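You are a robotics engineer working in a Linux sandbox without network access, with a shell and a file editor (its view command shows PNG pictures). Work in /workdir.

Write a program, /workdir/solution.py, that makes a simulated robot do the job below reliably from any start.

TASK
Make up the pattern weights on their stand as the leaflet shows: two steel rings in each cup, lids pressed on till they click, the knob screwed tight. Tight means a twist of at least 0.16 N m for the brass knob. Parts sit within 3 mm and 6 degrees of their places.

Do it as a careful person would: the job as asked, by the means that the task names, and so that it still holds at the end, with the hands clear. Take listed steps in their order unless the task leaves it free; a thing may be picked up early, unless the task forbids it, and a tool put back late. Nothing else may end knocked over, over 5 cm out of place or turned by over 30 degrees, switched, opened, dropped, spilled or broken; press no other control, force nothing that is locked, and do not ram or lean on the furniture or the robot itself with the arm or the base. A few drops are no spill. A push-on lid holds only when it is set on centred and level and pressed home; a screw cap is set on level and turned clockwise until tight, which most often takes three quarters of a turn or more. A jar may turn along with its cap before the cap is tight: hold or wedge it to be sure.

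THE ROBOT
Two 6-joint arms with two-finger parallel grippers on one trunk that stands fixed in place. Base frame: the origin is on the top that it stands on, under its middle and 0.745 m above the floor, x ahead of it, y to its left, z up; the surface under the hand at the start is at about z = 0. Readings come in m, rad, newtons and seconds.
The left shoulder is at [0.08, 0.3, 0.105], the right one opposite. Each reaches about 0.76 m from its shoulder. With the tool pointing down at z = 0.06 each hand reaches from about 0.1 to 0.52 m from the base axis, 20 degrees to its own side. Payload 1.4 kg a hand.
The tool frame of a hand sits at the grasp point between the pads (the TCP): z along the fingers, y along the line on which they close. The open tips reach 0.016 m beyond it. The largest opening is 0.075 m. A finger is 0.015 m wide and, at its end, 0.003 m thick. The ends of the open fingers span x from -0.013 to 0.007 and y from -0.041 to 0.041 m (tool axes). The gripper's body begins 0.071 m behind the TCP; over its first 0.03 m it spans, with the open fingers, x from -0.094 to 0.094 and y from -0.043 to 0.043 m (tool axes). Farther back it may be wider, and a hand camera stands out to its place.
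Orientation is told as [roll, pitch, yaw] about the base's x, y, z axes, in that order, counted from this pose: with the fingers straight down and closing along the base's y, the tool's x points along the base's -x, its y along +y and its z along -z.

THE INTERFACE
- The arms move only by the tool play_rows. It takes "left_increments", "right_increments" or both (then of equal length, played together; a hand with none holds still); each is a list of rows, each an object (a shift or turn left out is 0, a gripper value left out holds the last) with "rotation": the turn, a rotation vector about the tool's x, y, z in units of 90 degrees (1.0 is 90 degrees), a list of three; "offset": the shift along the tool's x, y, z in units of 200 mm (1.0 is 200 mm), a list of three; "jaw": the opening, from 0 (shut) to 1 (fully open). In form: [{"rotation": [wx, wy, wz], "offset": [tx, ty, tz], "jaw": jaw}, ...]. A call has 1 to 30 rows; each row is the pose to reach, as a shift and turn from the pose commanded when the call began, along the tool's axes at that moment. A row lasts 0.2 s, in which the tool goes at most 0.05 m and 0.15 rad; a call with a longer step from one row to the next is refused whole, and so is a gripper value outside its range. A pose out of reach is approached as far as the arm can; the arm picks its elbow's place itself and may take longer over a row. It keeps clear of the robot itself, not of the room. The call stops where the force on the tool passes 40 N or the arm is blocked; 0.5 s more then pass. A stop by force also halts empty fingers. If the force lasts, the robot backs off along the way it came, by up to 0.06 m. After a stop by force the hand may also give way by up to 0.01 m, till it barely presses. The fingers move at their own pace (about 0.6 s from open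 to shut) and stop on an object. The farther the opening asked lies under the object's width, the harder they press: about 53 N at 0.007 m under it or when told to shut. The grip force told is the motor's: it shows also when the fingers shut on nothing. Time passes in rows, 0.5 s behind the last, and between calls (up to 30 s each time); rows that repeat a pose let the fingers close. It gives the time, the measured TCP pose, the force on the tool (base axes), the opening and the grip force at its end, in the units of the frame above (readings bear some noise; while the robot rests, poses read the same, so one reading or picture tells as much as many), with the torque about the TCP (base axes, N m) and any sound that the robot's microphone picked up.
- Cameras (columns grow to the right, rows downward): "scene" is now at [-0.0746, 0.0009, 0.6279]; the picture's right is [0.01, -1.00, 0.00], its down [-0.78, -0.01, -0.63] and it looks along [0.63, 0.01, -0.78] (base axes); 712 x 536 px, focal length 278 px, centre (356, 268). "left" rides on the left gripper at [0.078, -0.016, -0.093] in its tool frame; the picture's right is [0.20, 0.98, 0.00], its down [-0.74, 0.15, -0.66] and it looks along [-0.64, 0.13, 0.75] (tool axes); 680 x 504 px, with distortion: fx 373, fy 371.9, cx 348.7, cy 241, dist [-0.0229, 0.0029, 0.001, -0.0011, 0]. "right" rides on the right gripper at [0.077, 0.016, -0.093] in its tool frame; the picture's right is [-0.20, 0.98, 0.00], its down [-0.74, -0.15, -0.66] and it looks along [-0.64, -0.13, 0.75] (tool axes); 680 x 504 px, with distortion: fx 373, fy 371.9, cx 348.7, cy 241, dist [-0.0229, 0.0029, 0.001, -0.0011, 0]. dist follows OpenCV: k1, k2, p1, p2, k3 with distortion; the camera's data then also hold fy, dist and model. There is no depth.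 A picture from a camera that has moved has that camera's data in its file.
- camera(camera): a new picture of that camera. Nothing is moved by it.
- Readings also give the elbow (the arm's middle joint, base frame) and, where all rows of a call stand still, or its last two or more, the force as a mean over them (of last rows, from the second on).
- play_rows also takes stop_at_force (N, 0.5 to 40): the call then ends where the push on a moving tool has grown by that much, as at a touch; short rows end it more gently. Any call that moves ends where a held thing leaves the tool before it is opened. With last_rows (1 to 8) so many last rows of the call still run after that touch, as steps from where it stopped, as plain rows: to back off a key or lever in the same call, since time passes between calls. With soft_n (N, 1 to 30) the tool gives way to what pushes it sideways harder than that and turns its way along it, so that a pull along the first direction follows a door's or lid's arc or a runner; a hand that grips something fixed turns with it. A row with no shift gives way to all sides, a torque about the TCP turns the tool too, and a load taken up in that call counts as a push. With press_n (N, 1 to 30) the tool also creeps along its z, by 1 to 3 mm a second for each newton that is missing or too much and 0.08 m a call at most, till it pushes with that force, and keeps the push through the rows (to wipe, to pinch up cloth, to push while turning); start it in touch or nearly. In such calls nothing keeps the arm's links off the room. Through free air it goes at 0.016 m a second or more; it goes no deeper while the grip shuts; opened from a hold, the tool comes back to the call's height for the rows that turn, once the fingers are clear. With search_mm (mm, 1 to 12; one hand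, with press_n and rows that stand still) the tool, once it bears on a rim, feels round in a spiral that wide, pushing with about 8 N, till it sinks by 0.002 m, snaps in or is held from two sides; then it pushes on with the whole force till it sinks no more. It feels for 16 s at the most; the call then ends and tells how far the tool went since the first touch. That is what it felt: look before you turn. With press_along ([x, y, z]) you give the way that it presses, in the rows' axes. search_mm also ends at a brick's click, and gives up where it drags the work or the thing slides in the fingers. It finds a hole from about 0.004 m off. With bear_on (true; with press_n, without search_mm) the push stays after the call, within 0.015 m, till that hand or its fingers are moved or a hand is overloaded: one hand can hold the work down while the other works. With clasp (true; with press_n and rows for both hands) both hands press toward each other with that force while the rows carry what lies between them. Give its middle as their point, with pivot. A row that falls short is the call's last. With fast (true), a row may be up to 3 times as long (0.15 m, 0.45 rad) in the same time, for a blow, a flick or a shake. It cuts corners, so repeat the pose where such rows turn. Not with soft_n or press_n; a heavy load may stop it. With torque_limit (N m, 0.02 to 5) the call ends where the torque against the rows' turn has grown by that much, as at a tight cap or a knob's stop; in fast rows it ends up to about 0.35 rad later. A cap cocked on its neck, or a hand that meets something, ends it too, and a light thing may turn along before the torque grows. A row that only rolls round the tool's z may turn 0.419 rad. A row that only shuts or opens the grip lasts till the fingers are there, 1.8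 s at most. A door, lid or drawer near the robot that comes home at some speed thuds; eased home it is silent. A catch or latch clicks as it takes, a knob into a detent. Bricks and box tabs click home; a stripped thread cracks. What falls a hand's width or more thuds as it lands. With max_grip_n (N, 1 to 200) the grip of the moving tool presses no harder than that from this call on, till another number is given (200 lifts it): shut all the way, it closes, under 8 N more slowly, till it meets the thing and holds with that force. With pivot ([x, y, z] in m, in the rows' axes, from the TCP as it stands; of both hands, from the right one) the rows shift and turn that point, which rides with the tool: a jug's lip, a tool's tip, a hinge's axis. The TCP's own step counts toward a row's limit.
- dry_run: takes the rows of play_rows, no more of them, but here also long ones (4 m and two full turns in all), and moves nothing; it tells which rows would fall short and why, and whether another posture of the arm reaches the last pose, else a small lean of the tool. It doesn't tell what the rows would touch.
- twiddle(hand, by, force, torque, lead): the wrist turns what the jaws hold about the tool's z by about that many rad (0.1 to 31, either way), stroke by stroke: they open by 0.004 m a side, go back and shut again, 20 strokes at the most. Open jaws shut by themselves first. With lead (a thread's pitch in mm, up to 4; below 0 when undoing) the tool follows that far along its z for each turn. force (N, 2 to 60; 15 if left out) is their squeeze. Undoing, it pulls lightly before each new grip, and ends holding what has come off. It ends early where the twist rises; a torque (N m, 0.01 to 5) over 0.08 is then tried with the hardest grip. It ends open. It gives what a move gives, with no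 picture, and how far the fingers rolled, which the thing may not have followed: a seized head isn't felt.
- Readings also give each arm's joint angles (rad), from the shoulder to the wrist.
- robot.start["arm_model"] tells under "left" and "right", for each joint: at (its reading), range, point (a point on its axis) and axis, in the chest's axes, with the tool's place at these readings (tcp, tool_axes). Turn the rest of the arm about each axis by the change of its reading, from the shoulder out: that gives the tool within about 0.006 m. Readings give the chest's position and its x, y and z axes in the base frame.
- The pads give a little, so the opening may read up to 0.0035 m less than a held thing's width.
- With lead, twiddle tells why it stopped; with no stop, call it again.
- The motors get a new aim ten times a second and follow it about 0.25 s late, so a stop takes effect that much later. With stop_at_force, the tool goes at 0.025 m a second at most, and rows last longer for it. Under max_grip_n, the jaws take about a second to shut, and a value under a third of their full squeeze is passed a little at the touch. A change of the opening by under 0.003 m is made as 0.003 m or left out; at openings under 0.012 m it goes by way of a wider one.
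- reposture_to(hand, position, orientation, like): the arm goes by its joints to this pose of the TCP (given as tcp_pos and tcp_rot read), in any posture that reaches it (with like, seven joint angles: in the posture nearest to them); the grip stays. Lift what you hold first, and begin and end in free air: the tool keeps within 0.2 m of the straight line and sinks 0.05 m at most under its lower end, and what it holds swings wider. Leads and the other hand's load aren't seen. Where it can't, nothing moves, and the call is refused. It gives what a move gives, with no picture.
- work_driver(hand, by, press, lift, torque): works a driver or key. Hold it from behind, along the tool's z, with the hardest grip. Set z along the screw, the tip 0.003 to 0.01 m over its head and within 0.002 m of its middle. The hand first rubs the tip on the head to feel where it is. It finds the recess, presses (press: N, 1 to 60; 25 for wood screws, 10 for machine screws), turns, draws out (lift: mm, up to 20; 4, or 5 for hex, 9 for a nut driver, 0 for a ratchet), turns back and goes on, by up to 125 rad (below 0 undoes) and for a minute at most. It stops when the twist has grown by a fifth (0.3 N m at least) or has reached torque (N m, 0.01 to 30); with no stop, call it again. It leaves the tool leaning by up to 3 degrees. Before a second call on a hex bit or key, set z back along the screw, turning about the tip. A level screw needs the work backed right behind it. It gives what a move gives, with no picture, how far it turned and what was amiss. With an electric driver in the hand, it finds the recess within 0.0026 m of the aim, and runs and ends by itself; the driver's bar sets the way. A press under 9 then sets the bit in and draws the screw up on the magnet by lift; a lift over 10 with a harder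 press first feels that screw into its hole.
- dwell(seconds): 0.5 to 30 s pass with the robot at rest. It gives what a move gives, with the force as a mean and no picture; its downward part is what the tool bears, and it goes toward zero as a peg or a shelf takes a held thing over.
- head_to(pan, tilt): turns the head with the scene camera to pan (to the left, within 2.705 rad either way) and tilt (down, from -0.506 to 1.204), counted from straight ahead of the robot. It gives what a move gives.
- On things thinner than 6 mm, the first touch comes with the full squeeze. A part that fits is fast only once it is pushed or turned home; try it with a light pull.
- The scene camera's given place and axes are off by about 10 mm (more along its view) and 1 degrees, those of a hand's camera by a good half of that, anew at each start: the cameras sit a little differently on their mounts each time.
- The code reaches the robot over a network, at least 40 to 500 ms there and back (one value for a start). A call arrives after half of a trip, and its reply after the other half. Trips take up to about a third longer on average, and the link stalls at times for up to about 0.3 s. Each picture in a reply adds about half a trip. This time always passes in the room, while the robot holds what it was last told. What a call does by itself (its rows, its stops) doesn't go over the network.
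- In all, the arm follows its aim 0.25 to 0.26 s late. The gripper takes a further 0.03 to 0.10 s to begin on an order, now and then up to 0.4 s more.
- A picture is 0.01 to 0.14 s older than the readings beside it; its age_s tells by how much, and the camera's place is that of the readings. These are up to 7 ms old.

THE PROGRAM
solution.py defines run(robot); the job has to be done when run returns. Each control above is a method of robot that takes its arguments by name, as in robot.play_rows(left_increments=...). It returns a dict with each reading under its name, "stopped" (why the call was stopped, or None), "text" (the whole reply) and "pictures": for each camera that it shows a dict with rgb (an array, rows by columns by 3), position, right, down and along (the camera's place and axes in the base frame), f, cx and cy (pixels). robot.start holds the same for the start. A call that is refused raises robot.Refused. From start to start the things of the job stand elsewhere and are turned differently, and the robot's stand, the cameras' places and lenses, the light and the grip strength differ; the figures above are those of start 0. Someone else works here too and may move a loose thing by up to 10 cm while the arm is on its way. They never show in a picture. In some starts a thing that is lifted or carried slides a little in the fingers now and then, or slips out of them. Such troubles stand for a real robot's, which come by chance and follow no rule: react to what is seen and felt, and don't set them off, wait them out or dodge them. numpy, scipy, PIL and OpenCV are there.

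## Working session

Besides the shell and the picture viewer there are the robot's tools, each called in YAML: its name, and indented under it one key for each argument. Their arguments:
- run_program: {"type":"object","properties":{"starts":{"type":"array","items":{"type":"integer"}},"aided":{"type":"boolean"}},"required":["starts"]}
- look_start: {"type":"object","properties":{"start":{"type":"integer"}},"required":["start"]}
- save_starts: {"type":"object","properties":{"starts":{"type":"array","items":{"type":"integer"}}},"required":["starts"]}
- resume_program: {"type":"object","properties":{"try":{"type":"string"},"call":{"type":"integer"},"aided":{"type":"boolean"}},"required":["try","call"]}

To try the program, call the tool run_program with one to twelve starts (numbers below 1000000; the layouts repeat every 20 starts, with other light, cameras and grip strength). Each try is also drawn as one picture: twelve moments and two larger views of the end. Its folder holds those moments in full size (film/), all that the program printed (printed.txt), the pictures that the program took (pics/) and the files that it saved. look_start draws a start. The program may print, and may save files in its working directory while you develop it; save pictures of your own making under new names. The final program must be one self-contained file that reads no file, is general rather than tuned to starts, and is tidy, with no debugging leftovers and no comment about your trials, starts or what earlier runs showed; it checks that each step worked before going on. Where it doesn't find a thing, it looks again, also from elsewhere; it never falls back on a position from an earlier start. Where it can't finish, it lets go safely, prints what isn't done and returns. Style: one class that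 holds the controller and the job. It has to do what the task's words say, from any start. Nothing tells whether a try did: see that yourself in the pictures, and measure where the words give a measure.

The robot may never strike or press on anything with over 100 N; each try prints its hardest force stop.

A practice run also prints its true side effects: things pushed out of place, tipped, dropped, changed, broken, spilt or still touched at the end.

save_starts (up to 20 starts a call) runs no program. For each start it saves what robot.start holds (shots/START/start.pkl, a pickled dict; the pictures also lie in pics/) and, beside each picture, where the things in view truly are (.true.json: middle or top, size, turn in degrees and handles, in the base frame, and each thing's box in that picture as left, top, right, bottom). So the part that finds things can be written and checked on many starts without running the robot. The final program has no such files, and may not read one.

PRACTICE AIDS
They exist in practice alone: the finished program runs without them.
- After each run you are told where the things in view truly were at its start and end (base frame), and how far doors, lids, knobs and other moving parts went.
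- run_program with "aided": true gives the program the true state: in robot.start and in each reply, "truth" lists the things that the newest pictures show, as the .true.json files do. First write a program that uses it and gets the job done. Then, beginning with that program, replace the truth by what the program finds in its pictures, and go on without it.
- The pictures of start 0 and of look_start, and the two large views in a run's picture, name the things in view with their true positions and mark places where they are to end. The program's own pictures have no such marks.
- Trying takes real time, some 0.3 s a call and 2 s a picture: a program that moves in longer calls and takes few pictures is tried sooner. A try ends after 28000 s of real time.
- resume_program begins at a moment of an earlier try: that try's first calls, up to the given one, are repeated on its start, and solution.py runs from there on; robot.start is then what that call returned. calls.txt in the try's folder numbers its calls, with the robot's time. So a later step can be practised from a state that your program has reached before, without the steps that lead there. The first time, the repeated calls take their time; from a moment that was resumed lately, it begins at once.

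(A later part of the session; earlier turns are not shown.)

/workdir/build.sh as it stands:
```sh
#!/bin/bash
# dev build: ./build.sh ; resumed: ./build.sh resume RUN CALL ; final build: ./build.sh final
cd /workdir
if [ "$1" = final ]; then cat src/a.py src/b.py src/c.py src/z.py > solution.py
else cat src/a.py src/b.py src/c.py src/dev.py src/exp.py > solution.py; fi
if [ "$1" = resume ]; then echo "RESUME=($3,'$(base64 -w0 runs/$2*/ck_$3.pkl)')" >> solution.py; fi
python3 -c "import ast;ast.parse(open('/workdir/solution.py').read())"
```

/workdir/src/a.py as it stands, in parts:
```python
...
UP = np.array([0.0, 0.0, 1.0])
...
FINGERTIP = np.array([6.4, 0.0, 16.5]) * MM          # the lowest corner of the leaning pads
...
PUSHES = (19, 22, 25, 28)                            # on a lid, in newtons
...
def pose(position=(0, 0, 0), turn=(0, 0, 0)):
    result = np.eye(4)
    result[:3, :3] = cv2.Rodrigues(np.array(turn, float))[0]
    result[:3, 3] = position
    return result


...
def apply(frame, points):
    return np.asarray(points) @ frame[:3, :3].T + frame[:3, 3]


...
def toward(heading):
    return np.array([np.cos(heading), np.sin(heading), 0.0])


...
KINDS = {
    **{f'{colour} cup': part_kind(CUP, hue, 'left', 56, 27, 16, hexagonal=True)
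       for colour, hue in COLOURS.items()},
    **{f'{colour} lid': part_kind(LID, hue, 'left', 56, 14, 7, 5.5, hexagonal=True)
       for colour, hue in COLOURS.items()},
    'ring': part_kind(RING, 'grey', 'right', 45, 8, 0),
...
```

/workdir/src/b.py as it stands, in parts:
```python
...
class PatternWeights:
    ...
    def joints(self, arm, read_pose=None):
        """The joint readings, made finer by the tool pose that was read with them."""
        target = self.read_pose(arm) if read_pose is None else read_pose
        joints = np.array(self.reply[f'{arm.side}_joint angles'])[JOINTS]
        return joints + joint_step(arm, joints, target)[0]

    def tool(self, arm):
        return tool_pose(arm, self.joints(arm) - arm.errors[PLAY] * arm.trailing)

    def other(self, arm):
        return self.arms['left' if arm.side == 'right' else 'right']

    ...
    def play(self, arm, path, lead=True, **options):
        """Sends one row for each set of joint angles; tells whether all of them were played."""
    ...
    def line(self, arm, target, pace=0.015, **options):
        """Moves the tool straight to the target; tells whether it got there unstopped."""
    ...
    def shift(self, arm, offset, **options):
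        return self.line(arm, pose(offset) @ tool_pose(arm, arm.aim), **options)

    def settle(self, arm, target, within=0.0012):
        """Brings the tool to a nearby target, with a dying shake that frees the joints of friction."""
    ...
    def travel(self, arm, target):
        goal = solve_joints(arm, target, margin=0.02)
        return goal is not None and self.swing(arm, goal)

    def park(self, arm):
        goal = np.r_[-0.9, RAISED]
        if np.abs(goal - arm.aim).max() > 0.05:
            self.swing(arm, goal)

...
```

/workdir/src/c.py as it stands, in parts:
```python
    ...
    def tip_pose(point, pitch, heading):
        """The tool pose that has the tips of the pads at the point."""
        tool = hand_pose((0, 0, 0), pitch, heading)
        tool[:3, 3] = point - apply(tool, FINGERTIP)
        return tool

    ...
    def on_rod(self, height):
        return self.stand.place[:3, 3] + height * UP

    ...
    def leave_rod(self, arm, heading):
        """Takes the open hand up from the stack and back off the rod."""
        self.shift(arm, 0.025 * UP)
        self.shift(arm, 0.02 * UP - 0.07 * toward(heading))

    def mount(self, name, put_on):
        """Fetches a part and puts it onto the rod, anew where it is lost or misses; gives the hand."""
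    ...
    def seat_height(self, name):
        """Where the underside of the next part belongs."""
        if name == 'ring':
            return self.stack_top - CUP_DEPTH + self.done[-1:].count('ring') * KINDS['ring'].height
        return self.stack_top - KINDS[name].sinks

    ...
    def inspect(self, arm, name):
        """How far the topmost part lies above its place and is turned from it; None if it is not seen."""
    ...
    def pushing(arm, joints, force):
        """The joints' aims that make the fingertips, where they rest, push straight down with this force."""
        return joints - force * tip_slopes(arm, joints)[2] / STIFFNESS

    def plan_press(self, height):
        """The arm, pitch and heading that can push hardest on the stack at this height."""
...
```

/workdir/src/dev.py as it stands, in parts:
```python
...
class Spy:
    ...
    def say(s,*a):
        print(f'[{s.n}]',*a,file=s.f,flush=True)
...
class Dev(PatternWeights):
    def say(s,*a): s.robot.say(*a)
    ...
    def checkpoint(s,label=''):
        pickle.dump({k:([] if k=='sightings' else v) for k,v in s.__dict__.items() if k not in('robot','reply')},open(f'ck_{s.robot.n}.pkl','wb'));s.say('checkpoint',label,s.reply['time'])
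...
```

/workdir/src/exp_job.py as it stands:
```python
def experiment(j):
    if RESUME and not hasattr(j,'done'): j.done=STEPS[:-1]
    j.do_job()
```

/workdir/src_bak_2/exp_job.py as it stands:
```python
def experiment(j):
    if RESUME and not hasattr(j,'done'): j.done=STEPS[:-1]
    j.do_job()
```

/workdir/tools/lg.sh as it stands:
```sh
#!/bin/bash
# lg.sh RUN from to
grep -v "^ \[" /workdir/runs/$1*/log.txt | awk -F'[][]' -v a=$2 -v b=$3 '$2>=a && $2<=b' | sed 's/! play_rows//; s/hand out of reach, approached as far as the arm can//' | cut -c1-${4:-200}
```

View /workdir/my/t.png

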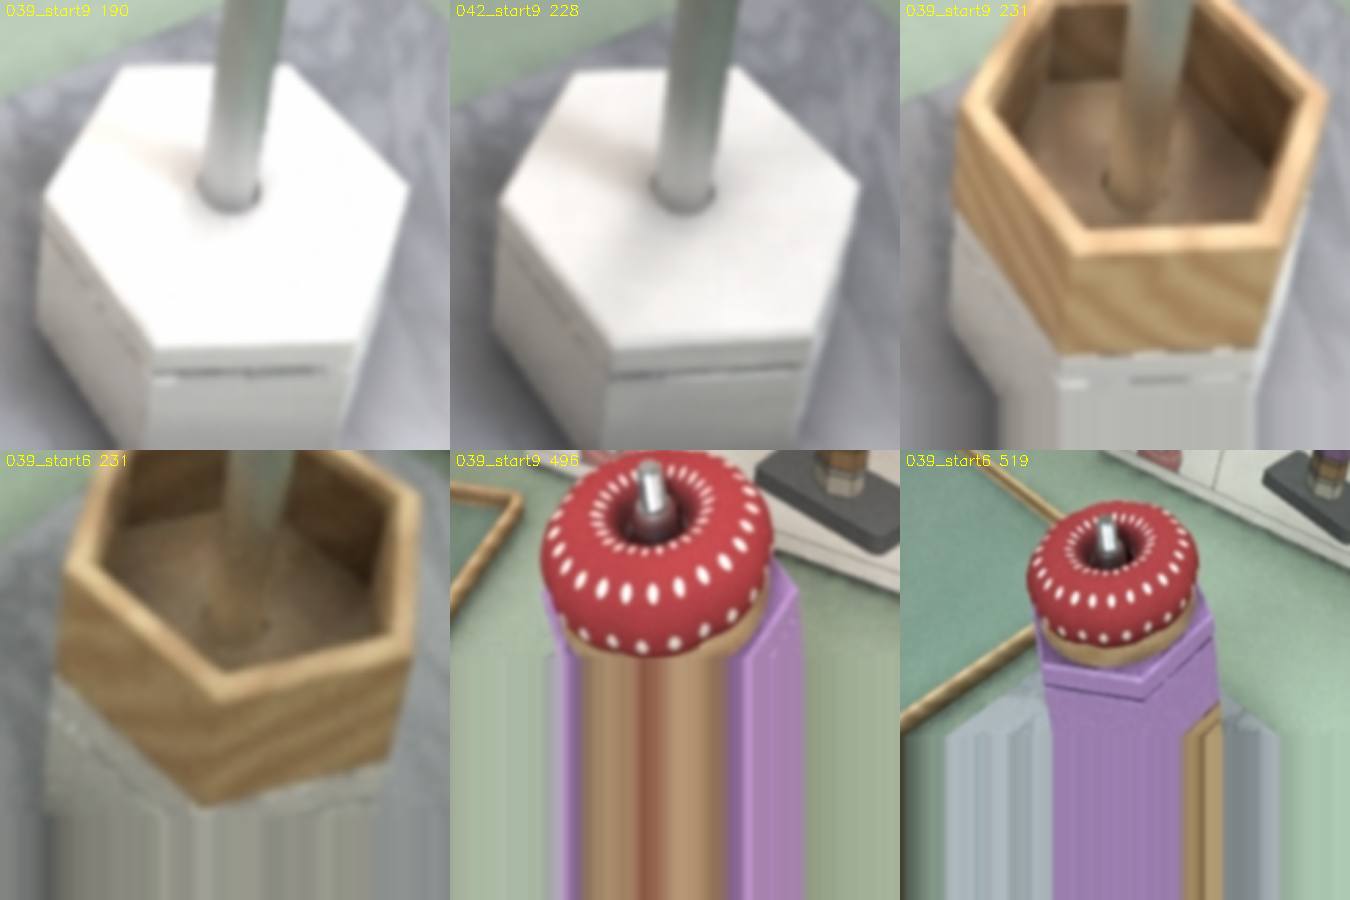

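```bash
cd /workdir && cat > src/exp.py <<'E'
def press2(self,height,opening,ramps,**k):
        arm, pitch, heading, forces = self.plan_press(height)
        self.debug('press', arm, pitch, heading, forces)
        self.park(self.other(arm))
        above = self.tip_pose(self.on_rod(height + 0.012), pitch, heading)
        arm.jaw = opening
        if self.travel(arm, pose(0.018 * UP - 0.07 * toward(heading)) @ above) and self.line(arm, above):
            self.settle(arm, above, 0.002)
            self.shift(arm, -0.011 * UP, pace=0.005)
            touch = self.joints(arm);self.say('touch',(apply(self.tool(arm),FINGERTIP)-self.on_rod(height))*1e3,self.reply[arm.side+'_force'])
            for ramp in ramps:
                if self.open_lids == 0 or not self.play(arm, [self.pushing(arm, touch, push) for push in ramp],**k): break
                self.say('after',ramp,(apply(self.tool(arm),FINGERTIP)-self.on_rod(height))*1e3)
        self.leave_rod(arm, heading)
def experiment(j):
    global PUSHES
    name='white lid';PUSHES=(28,)
    arm=j.mount(name,j.slide_on);j.inspect(arm,name);j.checkpoint('lid lies')
    j.open_lids=1
    press2(j,j.seat_height(name)+KINDS[name].height+.001,0.03,[(2,15,28,28,28,15,5,0)],fast=True)
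    j.inspect(arm,name)
E
./build.sh resume 039_start6 152
```

```text
(no output)
```

resume_program:
  try: "039_start6"
  call: 152
  aided: true

```text
start 6: the program ran to its end; ended at 464 s after 41 calls; force stops 0; side effects: none; picture: runs/043_start6/film.png
truly, at the start (base frame, m): weight stand middle [0.248, -0.024, 0.083], turned -94.0 degrees; weight cup middle [0.198, 0.165, 0.018], turned -94.0 degrees; steel ring middle [0.234, -0.193, 0.009], turned -99.0 degrees; steel ring middle [0.328, -0.209, 0.009], turned -99.0 degrees; weight cup middle [0.212, 0.349, 0.018], turned -94.0 degrees; steel ring middle [0.223, -0.264, 0.009], turned -99.0 degrees; steel ring middle [0.317, -0.28, 0.009], turned -99.0 degrees; weight cup middle [0.205, 0.257, 0.018], turned -94.0 degrees; steel ring middle [0.211, -0.335, 0.009], turned -99.0 degrees; steel ring middle [0.305, -0.351, 0.009], turned -99.0 degrees; ring pincushion middle [0.294, -0.419, 0.018], turned -99.0 degrees; weight lid middle [0.305, 0.249, 0.012], turned -94.0 degrees; weight lid middle [0.298, 0.158, 0.012], turned -94.0 degrees; weight lid middle [0.312, 0.341, 0.012], turned -94.0 degrees; ring tray middle [0.267, -0.305, 0.007], turned -99.0 degrees; cup tray middle [0.255, 0.253, 0.007], turned -94.0 degrees
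truly, at the end (base frame, m): weight stand middle [0.248, -0.024, 0.083], turned -94.0 degrees; weight cup middle [0.249, -0.025, 0.037], turned -151.0 degrees; steel ring middle [0.234, -0.193, 0.009], turned -99.0 degrees; weight cup middle [0.212, 0.349, 0.018], turned -94.0 degrees; steel ring middle [0.223, -0.264, 0.009], turned -99.0 degrees; weight cup middle [0.205, 0.257, 0.018], turned -94.0 degrees; steel ring middle [0.211, -0.335, 0.009], turned -99.0 degrees; steel ring middle [0.305, -0.351, 0.009], turned -99.0 degrees; ring pincushion middle [0.294, -0.419, 0.018], turned -99.0 degrees; weight lid middle [0.249, -0.025, 0.052], turned -151.0 degrees; weight lid middle [0.298, 0.158, 0.012], turned -94.0 degrees; weight lid middle [0.312, 0.341, 0.012], turned -94.0 degrees; brass knob middle [0.2, -0.404, 0.015], turned -99.0 degrees; cup tray middle [0.255, 0.253, 0.007], turned -94.0 degrees; pattern weight set leaflet middle [0.529, 0.002, 0.133], turned -89.0 degrees; ring tray middle [0.267, -0.305, 0.007], turned -99.0 degrees
```

```bash
cd /workdir; tools/lg.sh 043_start6 0 999 220 | sed "s/\[('stand[^]]*\]//" | tail -18
```

```text
[162]   grip lag (fwd,left,up) [-0.6 -1.2 -0.5] tip z 13.5 [-0.4, 0.0, -0.2]
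[168]   settle 1 [ 1.1  1.8 -2.1]
[170]   view left q 0.82/157 0.76/109 d [-0.   2.9  9.1] stand [ 0.2 -1.3  0.9] tilt 0.3
[170]   view right q 0.73/60 0.92/167 d [ 0.2 -0.2  7.6] stand [-1.   0.9  1.8] tilt 0.6
[170]   aim [0.8 1.2 7.8] bias [0.2 0.2 2.4] in_hand [ 8.3 -0.3 21.1] true  [('lid', 249, -23, 180, -151.0, 1)]
[173]   settle 3 [-0.4  1.   1. ]
[174]   lower True lag [-0.4 -0.2 -2.5] tip z 160.9 [-0.2, -1.0, 0.2]
[175]   lower True lag [-0.  -0.4 -1.9] tip z 148.4 [0.8, -1.7, 0.5]
[176]   lower True lag [-0.9 -0.1  1. ] tip z 86.5 [0.0, -0.1, 1.3]
[182]   inspect q 0.82/95 [-0.1  0.   2.3] yaw 3.1 tilt 0.3  [('cup', 249, -25, 37, -151.0, 0), ('ring', 248, -24, 40, -64.0, 0), ('lid', 249, -24, 53, -152.0, 0)]
[182] checkpoint lid lies 433.9
[182]   press left 0.92 -0.5374508310379875 (28,)
[187]   settle 2 [1.1 0.7 1.1]
[188] touch [ 2.  -0.4  2.1] [-0.3, 0.4, -0.1]
[189]    {'fast': True} None ['heard: snap']
[189] after (2, 15, 28, 28, 28, 15, 5, 0) [ 8.1 -1.6  6.8]
[193]   inspect q 0.79/94 [ 0.  -0.2  1.4] yaw 3.9 tilt 0.5  [('cup', 249, -25, 37, -151.0, 0), ('ring', 248, -24, 40, -63.0, 0), ('lid', 249, -25, 52, -151.0, 0)]
[193] end 463.7 58.341124534606934
```

```bash
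cd /workdir; cp src/exp_job.py src/exp.py; wc -l src/*.py; cat build.sh; cat src/a.py
```

```text
  542 src/a.py
  458 src/b.py
  670 src/c.py
  106 src/dev.py
    3 src/exp.py
    3 src/exp_job.py
    4 src/z.py
 1786 total
#!/bin/bash
# dev build: ./build.sh ; resumed: ./build.sh resume RUN CALL ; final build: ./build.sh final
cd /workdir
if [ "$1" = final ]; then cat src/a.py src/b.py src/c.py src/z.py > solution.py
else cat src/a.py src/b.py src/c.py src/dev.py src/exp.py > solution.py; fi
if [ "$1" = resume ]; then echo "RESUME=($3,'$(base64 -w0 runs/$2*/ck_$3.pkl)')" >> solution.py; fi
python3 -c "import ast;ast.parse(open('/workdir/solution.py').read())"
"""Make up the pattern weights on their stand.

The hand cameras calibrate both arms on the things of the job. Each part is then found by its
colour and outline, taken level with the fingers leaning forward, and threaded onto the rod.
Poses are 4 x 4 matrices; lengths are in metres and angles in radians unless noted.
"""
from functools import partial
from itertools import product
from types import SimpleNamespace

import cv2
import numpy as np
from scipy.spatial.transform import Rotation

MM = 0.001
UP = np.array([0.0, 0.0, 1.0])
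SIXTH = np.pi / 3
FINGERS_DOWN = np.diag([-1.0, 1.0, -1.0])
MAP_STEP = 0.002

TRAY_FLOOR, BASE_TOP, ROD_TOP = 0.005, 0.0235, 0.165
CUP_HEIGHT, CUP_DEPTH = 0.027, 0.0232
FULL_OPENING = 0.075
FINGERTIP = np.array([6.4, 0.0, 16.5]) * MM          # the lowest corner of the leaning pads
JOINTS = [0, 1, 3, 4, 5, 6]
RAISED = np.array([-0.27, 1.68, 1.13, 1.57, 0.0])   # joints 2 to 6 with the hand high and near
TRAIL = np.array([5, 9, 12, 12, 9, 7]) * 1e-3        # how far friction keeps a joint behind
STIFFNESS = np.array([80, 80, 80, 10, 10, 10])       # of the joints, in N m per radian
# An arm's errors: joint offsets, a shift of the whole, the camera's seat and the joints' play.
OFFSETS, SHIFT, SEAT, PLAY = slice(0, 6), slice(6, 9), slice(9, 15), slice(15, 21)
USUAL_ERRORS = np.r_[np.zeros(15), 0.002, 0.0004, 0.0002, 0.0004, 0.0008, 0.0004]
ERROR_SPREAD = np.r_[[0.01] * 3, [0.06] * 3, [0.015] * 3, [0.005] * 3, [0.007] * 3, 0.001, [0.0004] * 5]
VIEW_SPREAD = np.array([0.0002] * 3 + [0.001] * 3)
ROOT_PLATE = 0.053                                   # behind the TCP; the rod's top has to stay off it
MAP_CERTAINTY = np.diag(np.array([0.0015, 0.0015, 0.001]) ** -2)
PUSHES = (19, 22, 25, 28)                            # on a lid, in newtons
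GAP = 0.007                                          # between an open finger and the part
HOVER = 0.012                                        # of a part over the rod while it is aimed
FIRM_GRIP = 45                                       # in newtons
KNOB_PINCH = 0.1605                                  # height of the fingertips that turn the knob
FREE_RUN = 10 * np.pi                                # of the knob, to just short of the pincushion
KNOB_GRIP = 56                                       # in newtons; it slips before the thread is harmed
TIGHT = 0.38                                         # in N m: the twist asked for and the stack's drag
LEAD = 0.055                                         # turn of the cups, which the knob drags back
# Balls (tool frame: x, y, z, radius) around the fingers, the body's plate and the camera.
HAND_BALLS = np.array([[0, 0, 5, 42], [-20, 0, -40, 55], [-44, 0, -85, 75], [85, 0, -102, 32]]) * MM
BODY_BALLS = np.array([[85, 0, -102, 19], [-80, 35, -80, 22], [-80, -35, -80, 22]]) * MM
FINGER_BALLS = np.array([[0, 1, 11, 6], [-4, 2, -2, 8], [-18, 2, -8, 8], [-3, 7, -24, 10], [-32, 5, -26, 10]]) * MM


# ---------------------------------------------------------------- geometry

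def pose(position=(0, 0, 0), turn=(0, 0, 0)):
    result = np.eye(4)
    result[:3, :3] = cv2.Rodrigues(np.array(turn, float))[0]
    result[:3, 3] = position
    return result


def upright(position, yaw=0.0):
    return pose(position, yaw * UP)


def apply(frame, points):
    return np.asarray(points) @ frame[:3, :3].T + frame[:3, 3]


def twist(step, pivot):
    """The motion that turns by step[3:] about the pivot and shifts by step[:3]."""
    return pose(pivot + step[:3], step[3:]) @ pose(-pivot)


def twist_basis(pivot):
    """Maps a small twist about the pivot to the same twist about the origin."""
    basis = np.eye(6)
    basis[:3, 3:] = np.cross(pivot, np.eye(3)).T
    return basis


def turn_between(start, end):
    return Rotation.from_matrix(end[:3, :3] @ start[:3, :3].T).as_rotvec()


def yaw_of(frame):
    return np.arctan2(frame[1, 0], frame[0, 0])


def tilt_of(frame):
    return np.arccos(min(frame[2, 2], 1.0))


def wrap(angle, period=2 * np.pi):
    return (angle + period / 2) % period - period / 2


def toward(heading):
    return np.array([np.cos(heading), np.sin(heading), 0.0])


def hand_pose(position, pitch, heading, roll=0.0):
    """Tool pose with the fingers leaning by pitch from the vertical toward the heading."""
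    result = pose(position)
    result[:3, :3] = Rotation.from_euler('xyz', [roll, -pitch, heading]).as_matrix() @ FINGERS_DOWN
    return result


def axes_pose(position, axes):
    result = pose(position)
    result[:3, :3] = Rotation.from_matrix(np.transpose(axes)).as_matrix()
    return result


# ---------------------------------------------------------------- shapes (given in mm)

def loop(radius, height, sides=48):
    """Corners of a regular polygon with the given inner radius and a flat facing along x."""
    angles = (np.arange(sides) + 0.5) * 2 * np.pi / sides
    corner = radius / np.cos(np.pi / sides)
    return MM * np.c_[corner * np.cos(angles), corner * np.sin(angles), np.full(sides, height)]


def lathe(profile, sides=48):
    return np.vstack([loop(radius, height, sides) for radius, height in profile])


def slab(inset, height):
    """Outline of the stand's base, a rectangle with round corners."""
    corner = loop(CORNER - inset, height, 24)
    return corner + np.sign(corner) * [95 - CORNER, 64.7 - CORNER, 0] * MM


def shape(solids=(), creases=(), rims=(), lines=()):
    """Convex solids give silhouettes; creases show on the near side, rims from above."""
    return SimpleNamespace(solids=solids, creases=creases, rims=rims, lines=lines)


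def stand_shape(covered_to):
    rod = lathe([(4.95, min(covered_to / MM, 150)), (4.95, 151), (4, 153)], 24)
    stud = lathe([(3, 153), (3, 164), (2, 165)], 24)
    base = np.vstack([slab(0, 0), slab(0, 21.8)])
    return shape([base, rod, stud], [slab(0.3, 21.7)])


def finger_shape(opening, mirror):
    return shape(lines=[(np.array(edge) * MM + [0, side * opening / 2, 0]) * [1, mirror, 1]
                        for side, *edge in FINGER_EDGES])


CORNER = 10
RING = shape([lathe([(22.3, 0.3), (22.3, 6.8), (21.95, 7.55)])], [loop(21.95, 7.55)], [loop(6, 8)])
CUP = shape([lathe([(27.6, 0), (28, 0.7), (28, 26.4)], 6)], [loop(28, 26.4, 6)], [loop(24.3, 27.05, 6)])
LID = shape([lathe([(28, 5.6), (28, 12.05)], 6)], [loop(28, 12.05, 6)], [loop(5.3, 13.1)])
CUSHION = shape([lathe([(25.3, 0), (27.9, 13.5), (27.3, 17.5), (25.2, 21), (22, 23.5), (18, 24.5)])])
KNOB = shape([lathe([(13.6, 0), (13.6, 16), (12.3, 18.3), (7, 19.6)])])


def part_kind(model, hue, side, width, height, pinch, sinks=0.0, hexagonal=False):
    """A part is held with the fingertips pinch above its underside, and sinks into the one below."""
    return SimpleNamespace(shape=model, hue=hue, side=side, width=width * MM, height=height * MM,
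                           pinch=pinch * MM, sinks=sinks * MM, hexagonal=hexagonal,
                           radius=width * MM * (0.58 if hexagonal else 0.5))


COLOURS = {'white': 'grey', 'wooden': 'wood', 'purple': 'purple'}
KINDS = {
    **{f'{colour} cup': part_kind(CUP, hue, 'left', 56, 27, 16, hexagonal=True)
       for colour, hue in COLOURS.items()},
    **{f'{colour} lid': part_kind(LID, hue, 'left', 56, 14, 7, 5.5, hexagonal=True)
       for colour, hue in COLOURS.items()},
    'ring': part_kind(RING, 'grey', 'right', 45, 8, 0),
    'pincushion': part_kind(CUSHION, 'red', 'right', 56, 25, 10),
    'knob': part_kind(KNOB, 'brass', 'right', 28, 20, 5),
}

STEPS = [step for colour in COLOURS for step in (f'{colour} cup', 'ring', 'ring', f'{colour} lid')]
STEPS += ['pincushion', 'knob']

FINGER_EDGES = [(1, (6.46, 23.81, -50.38), (6.41, 3.97, -2.48)),
                (1, (6.27, 6.78, -6.03), (6.19, 3.53, 12.88)),
                (1, (-49.17, 2.3, -33.02), (-2.72, -0.46, 19.61)),
                (-1, (-47.03, -1.99, -30.39), (-10.75, 0.28, 10.33)),
                (-1, (-2.36, 0.05, 16.37), (1.53, -0.07, 16.59)),
                (-1, (6.65, -21.73, -45.78), (6.35, -4.5, -3.95)),
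                (-1, (6.38, -6.74, -7.59), (6.32, -2.92, 14.05))]
FINGER_SOLIDS = [MM * np.array(corners) for corners in (
    [(6.4, 0, 16.6), (-6, 0, 16.6), (6.4, 3, 16.6), (6.4, 7.8, -11.6), (-31, 0, -11.6),
     (6.4, 0, -11.6)],
    [(6.4, 7.8, -11.6), (-31, 0, -11.6), (6.4, 0, -11.6), (6.4, 26, -54), (-50, 0, -33),
     (-62, 0, -66), (6.4, 0, -66), (6.4, 27, -66)])]

# Edges are sought in brightness and, with more weight, in two colour differences.
CONTRAST = np.float32([[0.5, 0.5, 0.5], [0.9, -1.8, 0.9], [0.9, 0, -0.9]]).T
NO_FIT = SimpleNamespace(place=np.eye(4), quality=0.0, count=0, matches=[])

# Hues as (R + B - 2 G, R - B) of the logarithms, counted from the green of the table.
HUES = {'green': (-0.03, -0.03), 'grey': (0.2, 0.0), 'wood': (0.115, 0.465),
        'purple': (0.76, -0.09), 'red': (0.89, 0.68), 'brass': (-0.31, 0.77)}


# ---------------------------------------------------------------- pictures

def make_view(picture):
    """Frees a picture of distortion and prepares it for the search of edges and colours."""
    focal = np.array([picture['f'], picture.get('fy', picture['f'])])
    centre = np.array([picture['cx'], picture['cy']])
    lens = np.array([[focal[0], 0, centre[0]], [0, focal[1], centre[1]], [0, 0, 1]])
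    image = picture['rgb'].astype(np.float32)
    grid = cv2.initUndistortRectifyMap(lens, np.array(picture.get('dist', [0] * 5), float), None,
                                       lens, image.shape[1::-1], cv2.CV_32FC1)
    image = cv2.remap(image, *grid, cv2.INTER_CUBIC, borderMode=cv2.BORDER_REPLICATE)
    image = cv2.GaussianBlur(np.clip(image, 0, 255), (0, 0), 0.7)
    camera = axes_pose(picture['position'], [picture[k] for k in ('right', 'down', 'along')])
    return SimpleNamespace(image=image, contrast=image @ CONTRAST, focal=focal, centre=centre,
                           camera=camera, slopes=None, hidden=np.zeros(image.shape[:2], bool))


def project(view, points):
    local = apply(np.linalg.inv(view.camera), points)
    return local[..., :2] / np.maximum(local[..., 2:], 0.005) * view.focal + view.centre


def in_sight(view, pixels, margin=3):
    height, width = view.hidden.shape
    column, row = np.moveaxis(pixels.round().astype(int), -1, 0)
    inside = (column >= margin) & (column < width - margin) & (row >= margin) & (row < height - margin)
    return inside & ~view.hidden[row.clip(0, height - 1), column.clip(0, width - 1)]


def cover(view, solids, margin=2):
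    """The pixels that the convex solids cover, with a margin."""
    mask = np.zeros(view.hidden.shape, np.uint8)
    for solid in solids:
        cv2.fillConvexPoly(mask, cv2.convexHull(project(view, solid).round().astype(np.int32)), 1)
    return cv2.dilate(mask, np.ones((2 * margin + 1,) * 2)) > 0


def without(view, mask):
    """The same view, but no edge is sought under the mask."""
    return SimpleNamespace(**{**vars(view), 'hidden': view.hidden | mask, 'slopes': None})


def sample(image, pixels):
    pixels = pixels.astype(np.float32)
    return cv2.remap(image, pixels[..., 0], pixels[..., 1], cv2.INTER_LINEAR,
                     borderMode=cv2.BORDER_REPLICATE)


def outline(view, model, place, spacing=4.0):
    """Points on the visible edges of a shape (in its own frame), their pixels and normals."""
    eye = apply(np.linalg.inv(place), view.camera[:3, 3])
    edges = [np.array(line)[None] for line in model.lines]
    for solid in model.solids:
        order = cv2.convexHull(project(view, apply(place, solid)).astype(np.float32), returnPoints=False)
        edges.append(np.stack([solid[order[:, 0]], solid[np.roll(order[:, 0], -1)]], 1))
    for whole, loops in ((False, model.creases), (True, model.rims)):
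        for corners in loops:
            if eye[2] > corners[0, 2]:
                sides = np.stack([corners, np.roll(corners, -1, 0)], 1)
                outward = np.cross(sides[:, 1] - sides[:, 0], UP)
                edges.append(sides[whole | (np.sum(outward * (eye - corners), 1) > 0)])
    if not edges:
        return np.zeros((0, 3)), np.zeros((0, 2)), np.zeros((0, 2))
    edges = np.concatenate(edges)
    ends = project(view, apply(place, edges))
    runs = ends[:, 1] - ends[:, 0]
    lengths = np.linalg.norm(runs, axis=1).clip(1e-6, 1500)
    reach = np.cumsum(lengths)
    marks = np.arange(spacing / 2, reach[-1], spacing)
    index = np.searchsorted(reach, marks)
    share = 1 - (reach[index] - marks) / lengths[index]
    points = edges[index, 0] + (edges[index, 1] - edges[index, 0]) * share[:, None]
    pixels = project(view, apply(place, points))
    normals = runs[index, ::-1] * [-1, 1] / lengths[index, None]
    seen = in_sight(view, pixels)
    return points[seen], pixels[seen], normals[seen]


def match_edges(view, model, place, span):
    """Pairs each outline point with the best edge within span pixels along its normal."""
    points, pixels, normals = outline(view, model, place)
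    if len(points) == 0:
        return None
    steps = np.arange(-span - 1.5, span + 1.6, 0.5)
    colours = sample(view.contrast, pixels[:, None] + normals[:, None] * steps[:, None])
    slope = np.linalg.norm(colours[:, 4:] - colours[:, :-4], axis=2)
    steps = steps[2:-2]
    is_peak = (slope[:, 1:-1] >= slope[:, :-2]) & (slope[:, 1:-1] >= slope[:, 2:])
    merit = is_peak * np.minimum(slope[:, 1:-1], 45) * np.exp(-0.5 * (steps[1:-1] / (0.8 * span)) ** 2)
    best, rows = merit.argmax(1) + 1, np.arange(len(points))
    before, peak, after = (slope[rows, best + k] for k in (-1, 0, 1))
    offset = steps[best] + 0.25 * np.clip((before - after) / np.minimum(before - 2 * peak + after, -1e-6), -2, 2)
    weights = np.clip((peak - 5) / 12, 0, 1) * (merit.max(1) > 0)
    return SimpleNamespace(view=view, points=points, pixels=pixels + normals * offset[:, None],
                           normals=normals, weights=weights)


def edge_errors(match, place):
    """Pixel errors of a match and their derivatives by a twist of the shape about the origin."""
    view, points = match.view, apply(place, match.points)
    local = apply(np.linalg.inv(view.camera), points)
    depth = np.maximum(local[:, 2:], 0.005)
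    errors = np.sum((match.pixels - project(view, points)) * match.normals, 1)
    across = match.normals * view.focal / depth
    slope = np.c_[across, -np.sum(across * local[:, :2] / depth, 1)] @ view.camera[:3, :3].T
    return errors, np.c_[slope, np.cross(points, slope)]


def refine(views, model, guess, spread, spans=(6, 4, 3, 2, 2), pivot=None, start=None):
    """Fits a shape to the edges in the views, given a guess with its spread along its own axes.

    The result holds the place, the share of the outline that lies on edges, and the matches.
    """
    pivot = guess[:3, 3] if pivot is None else pivot
    place, scaled = guess if start is None else start, np.kron(np.eye(2), guess[:3, :3]) * spread
    for span in spans:
        matches = [m for m in (match_edges(view, model, place, span) for view in views) if m]
        if not matches:
            return NO_FIT
        trust = np.concatenate([m.weights for m in matches])
        errors, slopes = map(np.concatenate, zip(*(edge_errors(m, place) for m in matches)))
        moved = apply(place @ np.linalg.inv(guess), pivot)
        so_far = np.linalg.solve(scaled, np.r_[moved - pivot, turn_between(guess, place)])
        slopes, step = slopes @ twist_basis(moved) @ scaled, np.zeros(6)
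        for scale in np.geomspace(0.7 * span, max(0.7, 0.2 * span), 5):
            weights = trust / (1 + ((errors - slopes @ step) / scale) ** 2) ** 2
            certainty = slopes.T @ (slopes * weights[:, None]) + np.eye(6)
            step = np.linalg.solve(certainty, slopes.T @ (weights * errors) - so_far)
        place = twist(scaled @ step, moved) @ place
    on_edge = (np.abs(errors - slopes @ step) < 1.0) & (trust > 0.3)
    for match in matches:
        match.weights, weights = np.split(weights, [len(match.weights)])
    return SimpleNamespace(place=place, quality=on_edge.mean(), count=len(errors), matches=matches,
                           certainty=certainty / np.outer(spread, spread))


def shift_grid(*axes):
    """All sums of steps along the axes, each given as (direction, reach, step)."""
    shifts = np.zeros((1, 3))
    for direction, reach, step in axes:
        steps = np.arange(-round(reach / step), round(reach / step) + 1) * step
        shifts = (shifts[:, None] + np.outer(steps, direction)).reshape(-1, 3)
    return shifts


def search(view, model, places, shifts):
    """For each place, the shifted one that best lays the shape on edges; the best ones first."""
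    if view.slopes is None:
        smooth = cv2.GaussianBlur(view.contrast, (0, 0), 1.5)
        along_x, along_y = cv2.Sobel(smooth, -1, 1, 0) / 8, cv2.Sobel(smooth, -1, 0, 1) / 8
        strengths = np.array([np.linalg.norm(along_x * np.cos(a) + along_y * np.sin(a), axis=2)
                              for a in np.arange(8) * np.pi / 8], np.float32)
        excess = (strengths - np.roll(strengths, 4, 0)).clip(-3, None)
        view.slopes = np.pad(excess / (np.abs(excess) + 5) * ~view.hidden, ((0, 0), (1, 1), (1, 1)))
    found, to_camera = [], np.linalg.inv(view.camera)
    moves = np.float32(shifts @ view.camera[:3, :3])[:, None]
    for place in places:
        points, _, normals = outline(view, model, place, 6.0)
        if len(points) < 6:
            continue
        directions = np.round(np.arctan2(normals[:, 1], normals[:, 0]) / (np.pi / 8)).astype(int) % 8
        local = np.float32(apply(to_camera @ place, points)) + moves
        column, row = ((local[..., k] / np.maximum(local[..., 2], 0.005) * view.focal[k] + view.centre[k] + 1.5)
                       .clip(0, view.slopes.shape[2 - k] - 1).astype(int) for k in (0, 1))
        votes = view.slopes[directions, row, column].mean(1)
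        found.append((votes.max(), pose(shifts[votes.argmax()]) @ place))
    return [place for _, place in sorted(found, key=lambda entry: -entry[0])]


def best_fit(view, model, guess, starts, spread, spans=(4, 3, 2, 2), pivot=None):
    """The fit from several starts that has the most support."""
    fits = [refine([view], model, start if guess is None else guess, spread, spans, pivot, start)
            for start in starts]
    return max(fits, key=support, default=NO_FIT)


def support(fit):
    return fit.count * (fit.quality - 0.55)


def shows_rims(view, model, place):
    """Tells whether the holes and inner rims of a shape lie on edges, as far as they are in view."""
    match = match_edges(view, shape(rims=model.rims), place, 2) if model.rims else None
    return match is None or np.mean((np.abs(edge_errors(match, place)[0]) < 1.3) & (match.weights > 0.3)) > 0.55


def sighted(view, point):
    """A point from one view with its certainty: high across the line of sight, low along it."""
    ray = point - view.camera[:3, 3]
    along = np.outer(ray, ray) / (ray @ ray)
    return point, (np.eye(3) - along) / 0.0005 ** 2 + along / 0.006 ** 2


def blend(*estimates):
    """The likeliest point, given estimates of it as (point, certainty)."""
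    return np.linalg.solve(sum(certainty for _, certainty in estimates),
                           sum(certainty @ point for point, certainty in estimates))


def seen_share(view, model, place):
    return in_sight(view, project(view, apply(place, model.solids[0]))).mean()


def hue_of(colours):
    red, green, blue = np.moveaxis(np.log(colours + 8), -1, 0)
    return np.stack([red + blue - 2 * green, red - blue], -1)


def table_map(view, height):
    """The view laid out on a level plane: its grid, the hue there, and where it was seen."""
    grid = np.stack(np.meshgrid(np.arange(0.05, 0.66, MAP_STEP), np.arange(-0.68, 0.68, MAP_STEP),
                                [height], indexing='ij'), -1)[:, :, 0]
    pixels = project(view, grid)
    sight = grid - view.camera[:3, 3]
    steep = -sight[..., 2] > 0.3 * np.linalg.norm(sight, axis=2)
    return grid, hue_of(sample(view.image, pixels.clip(-9, 2000))), in_sight(view, pixels) & steep


def table_green(view):
    """The hue of the table, which is the greenest wide area in view."""
    _, hues, seen = table_map(view, 0.0)
    hues = hues[seen]
    return np.median(hues[hues[:, 0] < np.percentile(hues[:, 0], 60)], 0)


def hue_names(hues, green):
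    distances = np.linalg.norm((hues - green)[..., None, :] - np.array(list(HUES.values())), axis=-1)
    return np.array(list(HUES))[distances.argmin(-1)]


def green_around(view, green, kind, place):
    """The share of green beside a part, which tells it from a drawing on the leaflet."""
    pixels = project(view, apply(place, loop(kind.radius / MM + 9, 0)))[None]
    seen = in_sight(view, pixels)
    return np.sum(seen & (hue_names(hue_of(sample(view.image, pixels)), green) == 'green')) / max(seen.sum(), 1)


def disc(radius, size):
    return cv2.circle(np.zeros((size, size), np.float32), (size // 2,) * 2, round(radius / MAP_STEP), 1, -1)


def share_under(pattern, mask, seen):
    """The share of a pattern that the mask fills, for each place of the pattern on the map."""
    counted, found = (cv2.filter2D(np.float32(layer), -1, np.float32(pattern / pattern.sum()))
                      for layer in (seen, mask & seen))
    return found / np.maximum(counted, 0.6)


def colour_spots(view, green):
    """Round patches that may be parts, as (hue, place, score), the likeliest first."""
    grid, hues, seen = table_map(view, 0.016)
    names, spots = hue_names(hues, green), []
    for hue, radius in {kind.hue: kind.width / 2 for kind in KINDS.values()}.items():
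        around = disc(radius + 0.018, 51) - disc(radius + 0.008, 51)
        score = (share_under(disc(radius, 51), names == hue, seen)
                 - 0.6 * share_under(around, names == hue, seen)
                 - 0.4 * share_under(around, names != 'green', seen))
        score = cv2.GaussianBlur(score, (0, 0), 1.5)
        is_top = (score > 0.3) & (score == cv2.dilate(score, disc(0.03, 31).astype(np.uint8)))
        for point, value in zip(grid[is_top], score[is_top]):
            if all(other != hue or flat_distance(point, near) > 0.03 for other, near, _ in spots):
                spots.append((hue, point, value))
    return sorted(spots, key=lambda spot: -spot[2])


def stand_spot(view, green):
    """Rough place of the stand, from the grey rectangle of its base, with a score up to 1."""
    grid, hues, seen = (layer[::2, ::2] for layer in table_map(view, 0.016))
    grey, best = hue_names(hues, green) == 'grey', (-1.0, None)
    across = 2 * MAP_STEP * np.stack(np.mgrid[-35:36, -35:36], -1)
    for yaw in np.arange(0, np.pi, 0.04):
        beyond = (np.abs(across @ upright(UP, yaw)[:2, :2]) - [0.095, 0.065]).max(2)
        score = (share_under((beyond < 0) & (beyond > -0.02), grey, seen)
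                 - share_under((beyond > 0.004) & (beyond < 0.016), grey, seen))
        if score.max() > best[0]:
            best = score.max(), upright(grid.reshape(-1, 3)[score.argmax()] * [1, 1, 0], yaw)
    return best


# ---------------------------------------------------------------- kinematics

def chain(arm, joints):
    """The tool pose at these joint angles and each joint's twist about the origin."""
    frame, points, axes = np.eye(4), [], []
    for point, axis, change in zip(arm.points, arm.axes, joints - arm.zero):
        points.append(apply(frame, point))
        axes.append(frame[:3, :3] @ axis)
        joint = pose(turn=axis * change)
        joint[:3, 3] = point - joint[:3, :3] @ point
        frame = frame @ joint
    return frame @ arm.tool, np.c_[np.cross(points, axes), axes].T


def tool_pose(arm, joints):
    """Where the tool truly is when the joints read these angles."""
    return pose(arm.errors[SHIFT]) @ chain(arm, joints + arm.errors[OFFSETS])[0]


def camera_pose(arm, joints, trailing):
    """Where the hand camera truly is, and how its pose changes with the arm's errors."""
    tool, screws = chain(arm, joints + arm.errors[OFFSETS] - arm.errors[PLAY] * trailing)
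    tool = pose(arm.errors[SHIFT]) @ tool
    camera = tool @ twist(arm.errors[SEAT], arm.mount[:3, 3]) @ arm.mount
    mount = twist_basis(camera[:3, 3]) @ np.kron(np.eye(2), tool[:3, :3])
    return camera, np.c_[screws, np.eye(6, 3), mount, -screws * trailing]


def tip_slopes(arm, joints):
    """How the fingertips shift with each joint."""
    tool, screws = chain(arm, joints)
    return (twist_basis(-apply(tool, FINGERTIP)) @ screws)[:3]


def joint_step(arm, joints, target):
    """A step of the joints toward a pose of the bare chain, and the size of the miss before it."""
    tool, screws = chain(arm, joints)
    miss = np.r_[target[:3, 3] - tool[:3, 3], 0.2 * turn_between(tool, target)]
    slopes = twist_basis(-tool[:3, 3]) @ screws * [[1], [1], [1], [0.2], [0.2], [0.2]]
    return np.linalg.solve(slopes.T @ slopes + 1e-5 * np.eye(6), slopes.T @ miss), np.linalg.norm(miss)


def solve_joints(arm, target, near=None, margin=0.06):
    """Joint readings that bring the tool truly to the target, or None if it is out of reach."""
    target = pose(-arm.errors[SHIFT]) @ target
    joints = np.r_[bearing(arm, target[:3, 3]) * arm.mirror, RAISED] if near is None else near + arm.errors[OFFSETS]
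    for _ in range(30):
        step, miss = joint_step(arm, joints, target)
        if miss < 2e-5:
            joints = joints - arm.errors[OFFSETS]
            free = np.minimum(joints - arm.limits[:, 0], arm.limits[:, 1] - joints)
            return joints if free.min() > margin and joints[2] > 0.4 else None
        joints = joints + step * min(1, 0.4 / np.abs(step).max())
    return None


def bearing(arm, point):
    return np.arctan2(point[1] - arm.points[0][1], point[0] - arm.points[0][0])


def flat_distance(one, other):
    return np.linalg.norm((np.asarray(one) - other)[..., :2], axis=-1)
```

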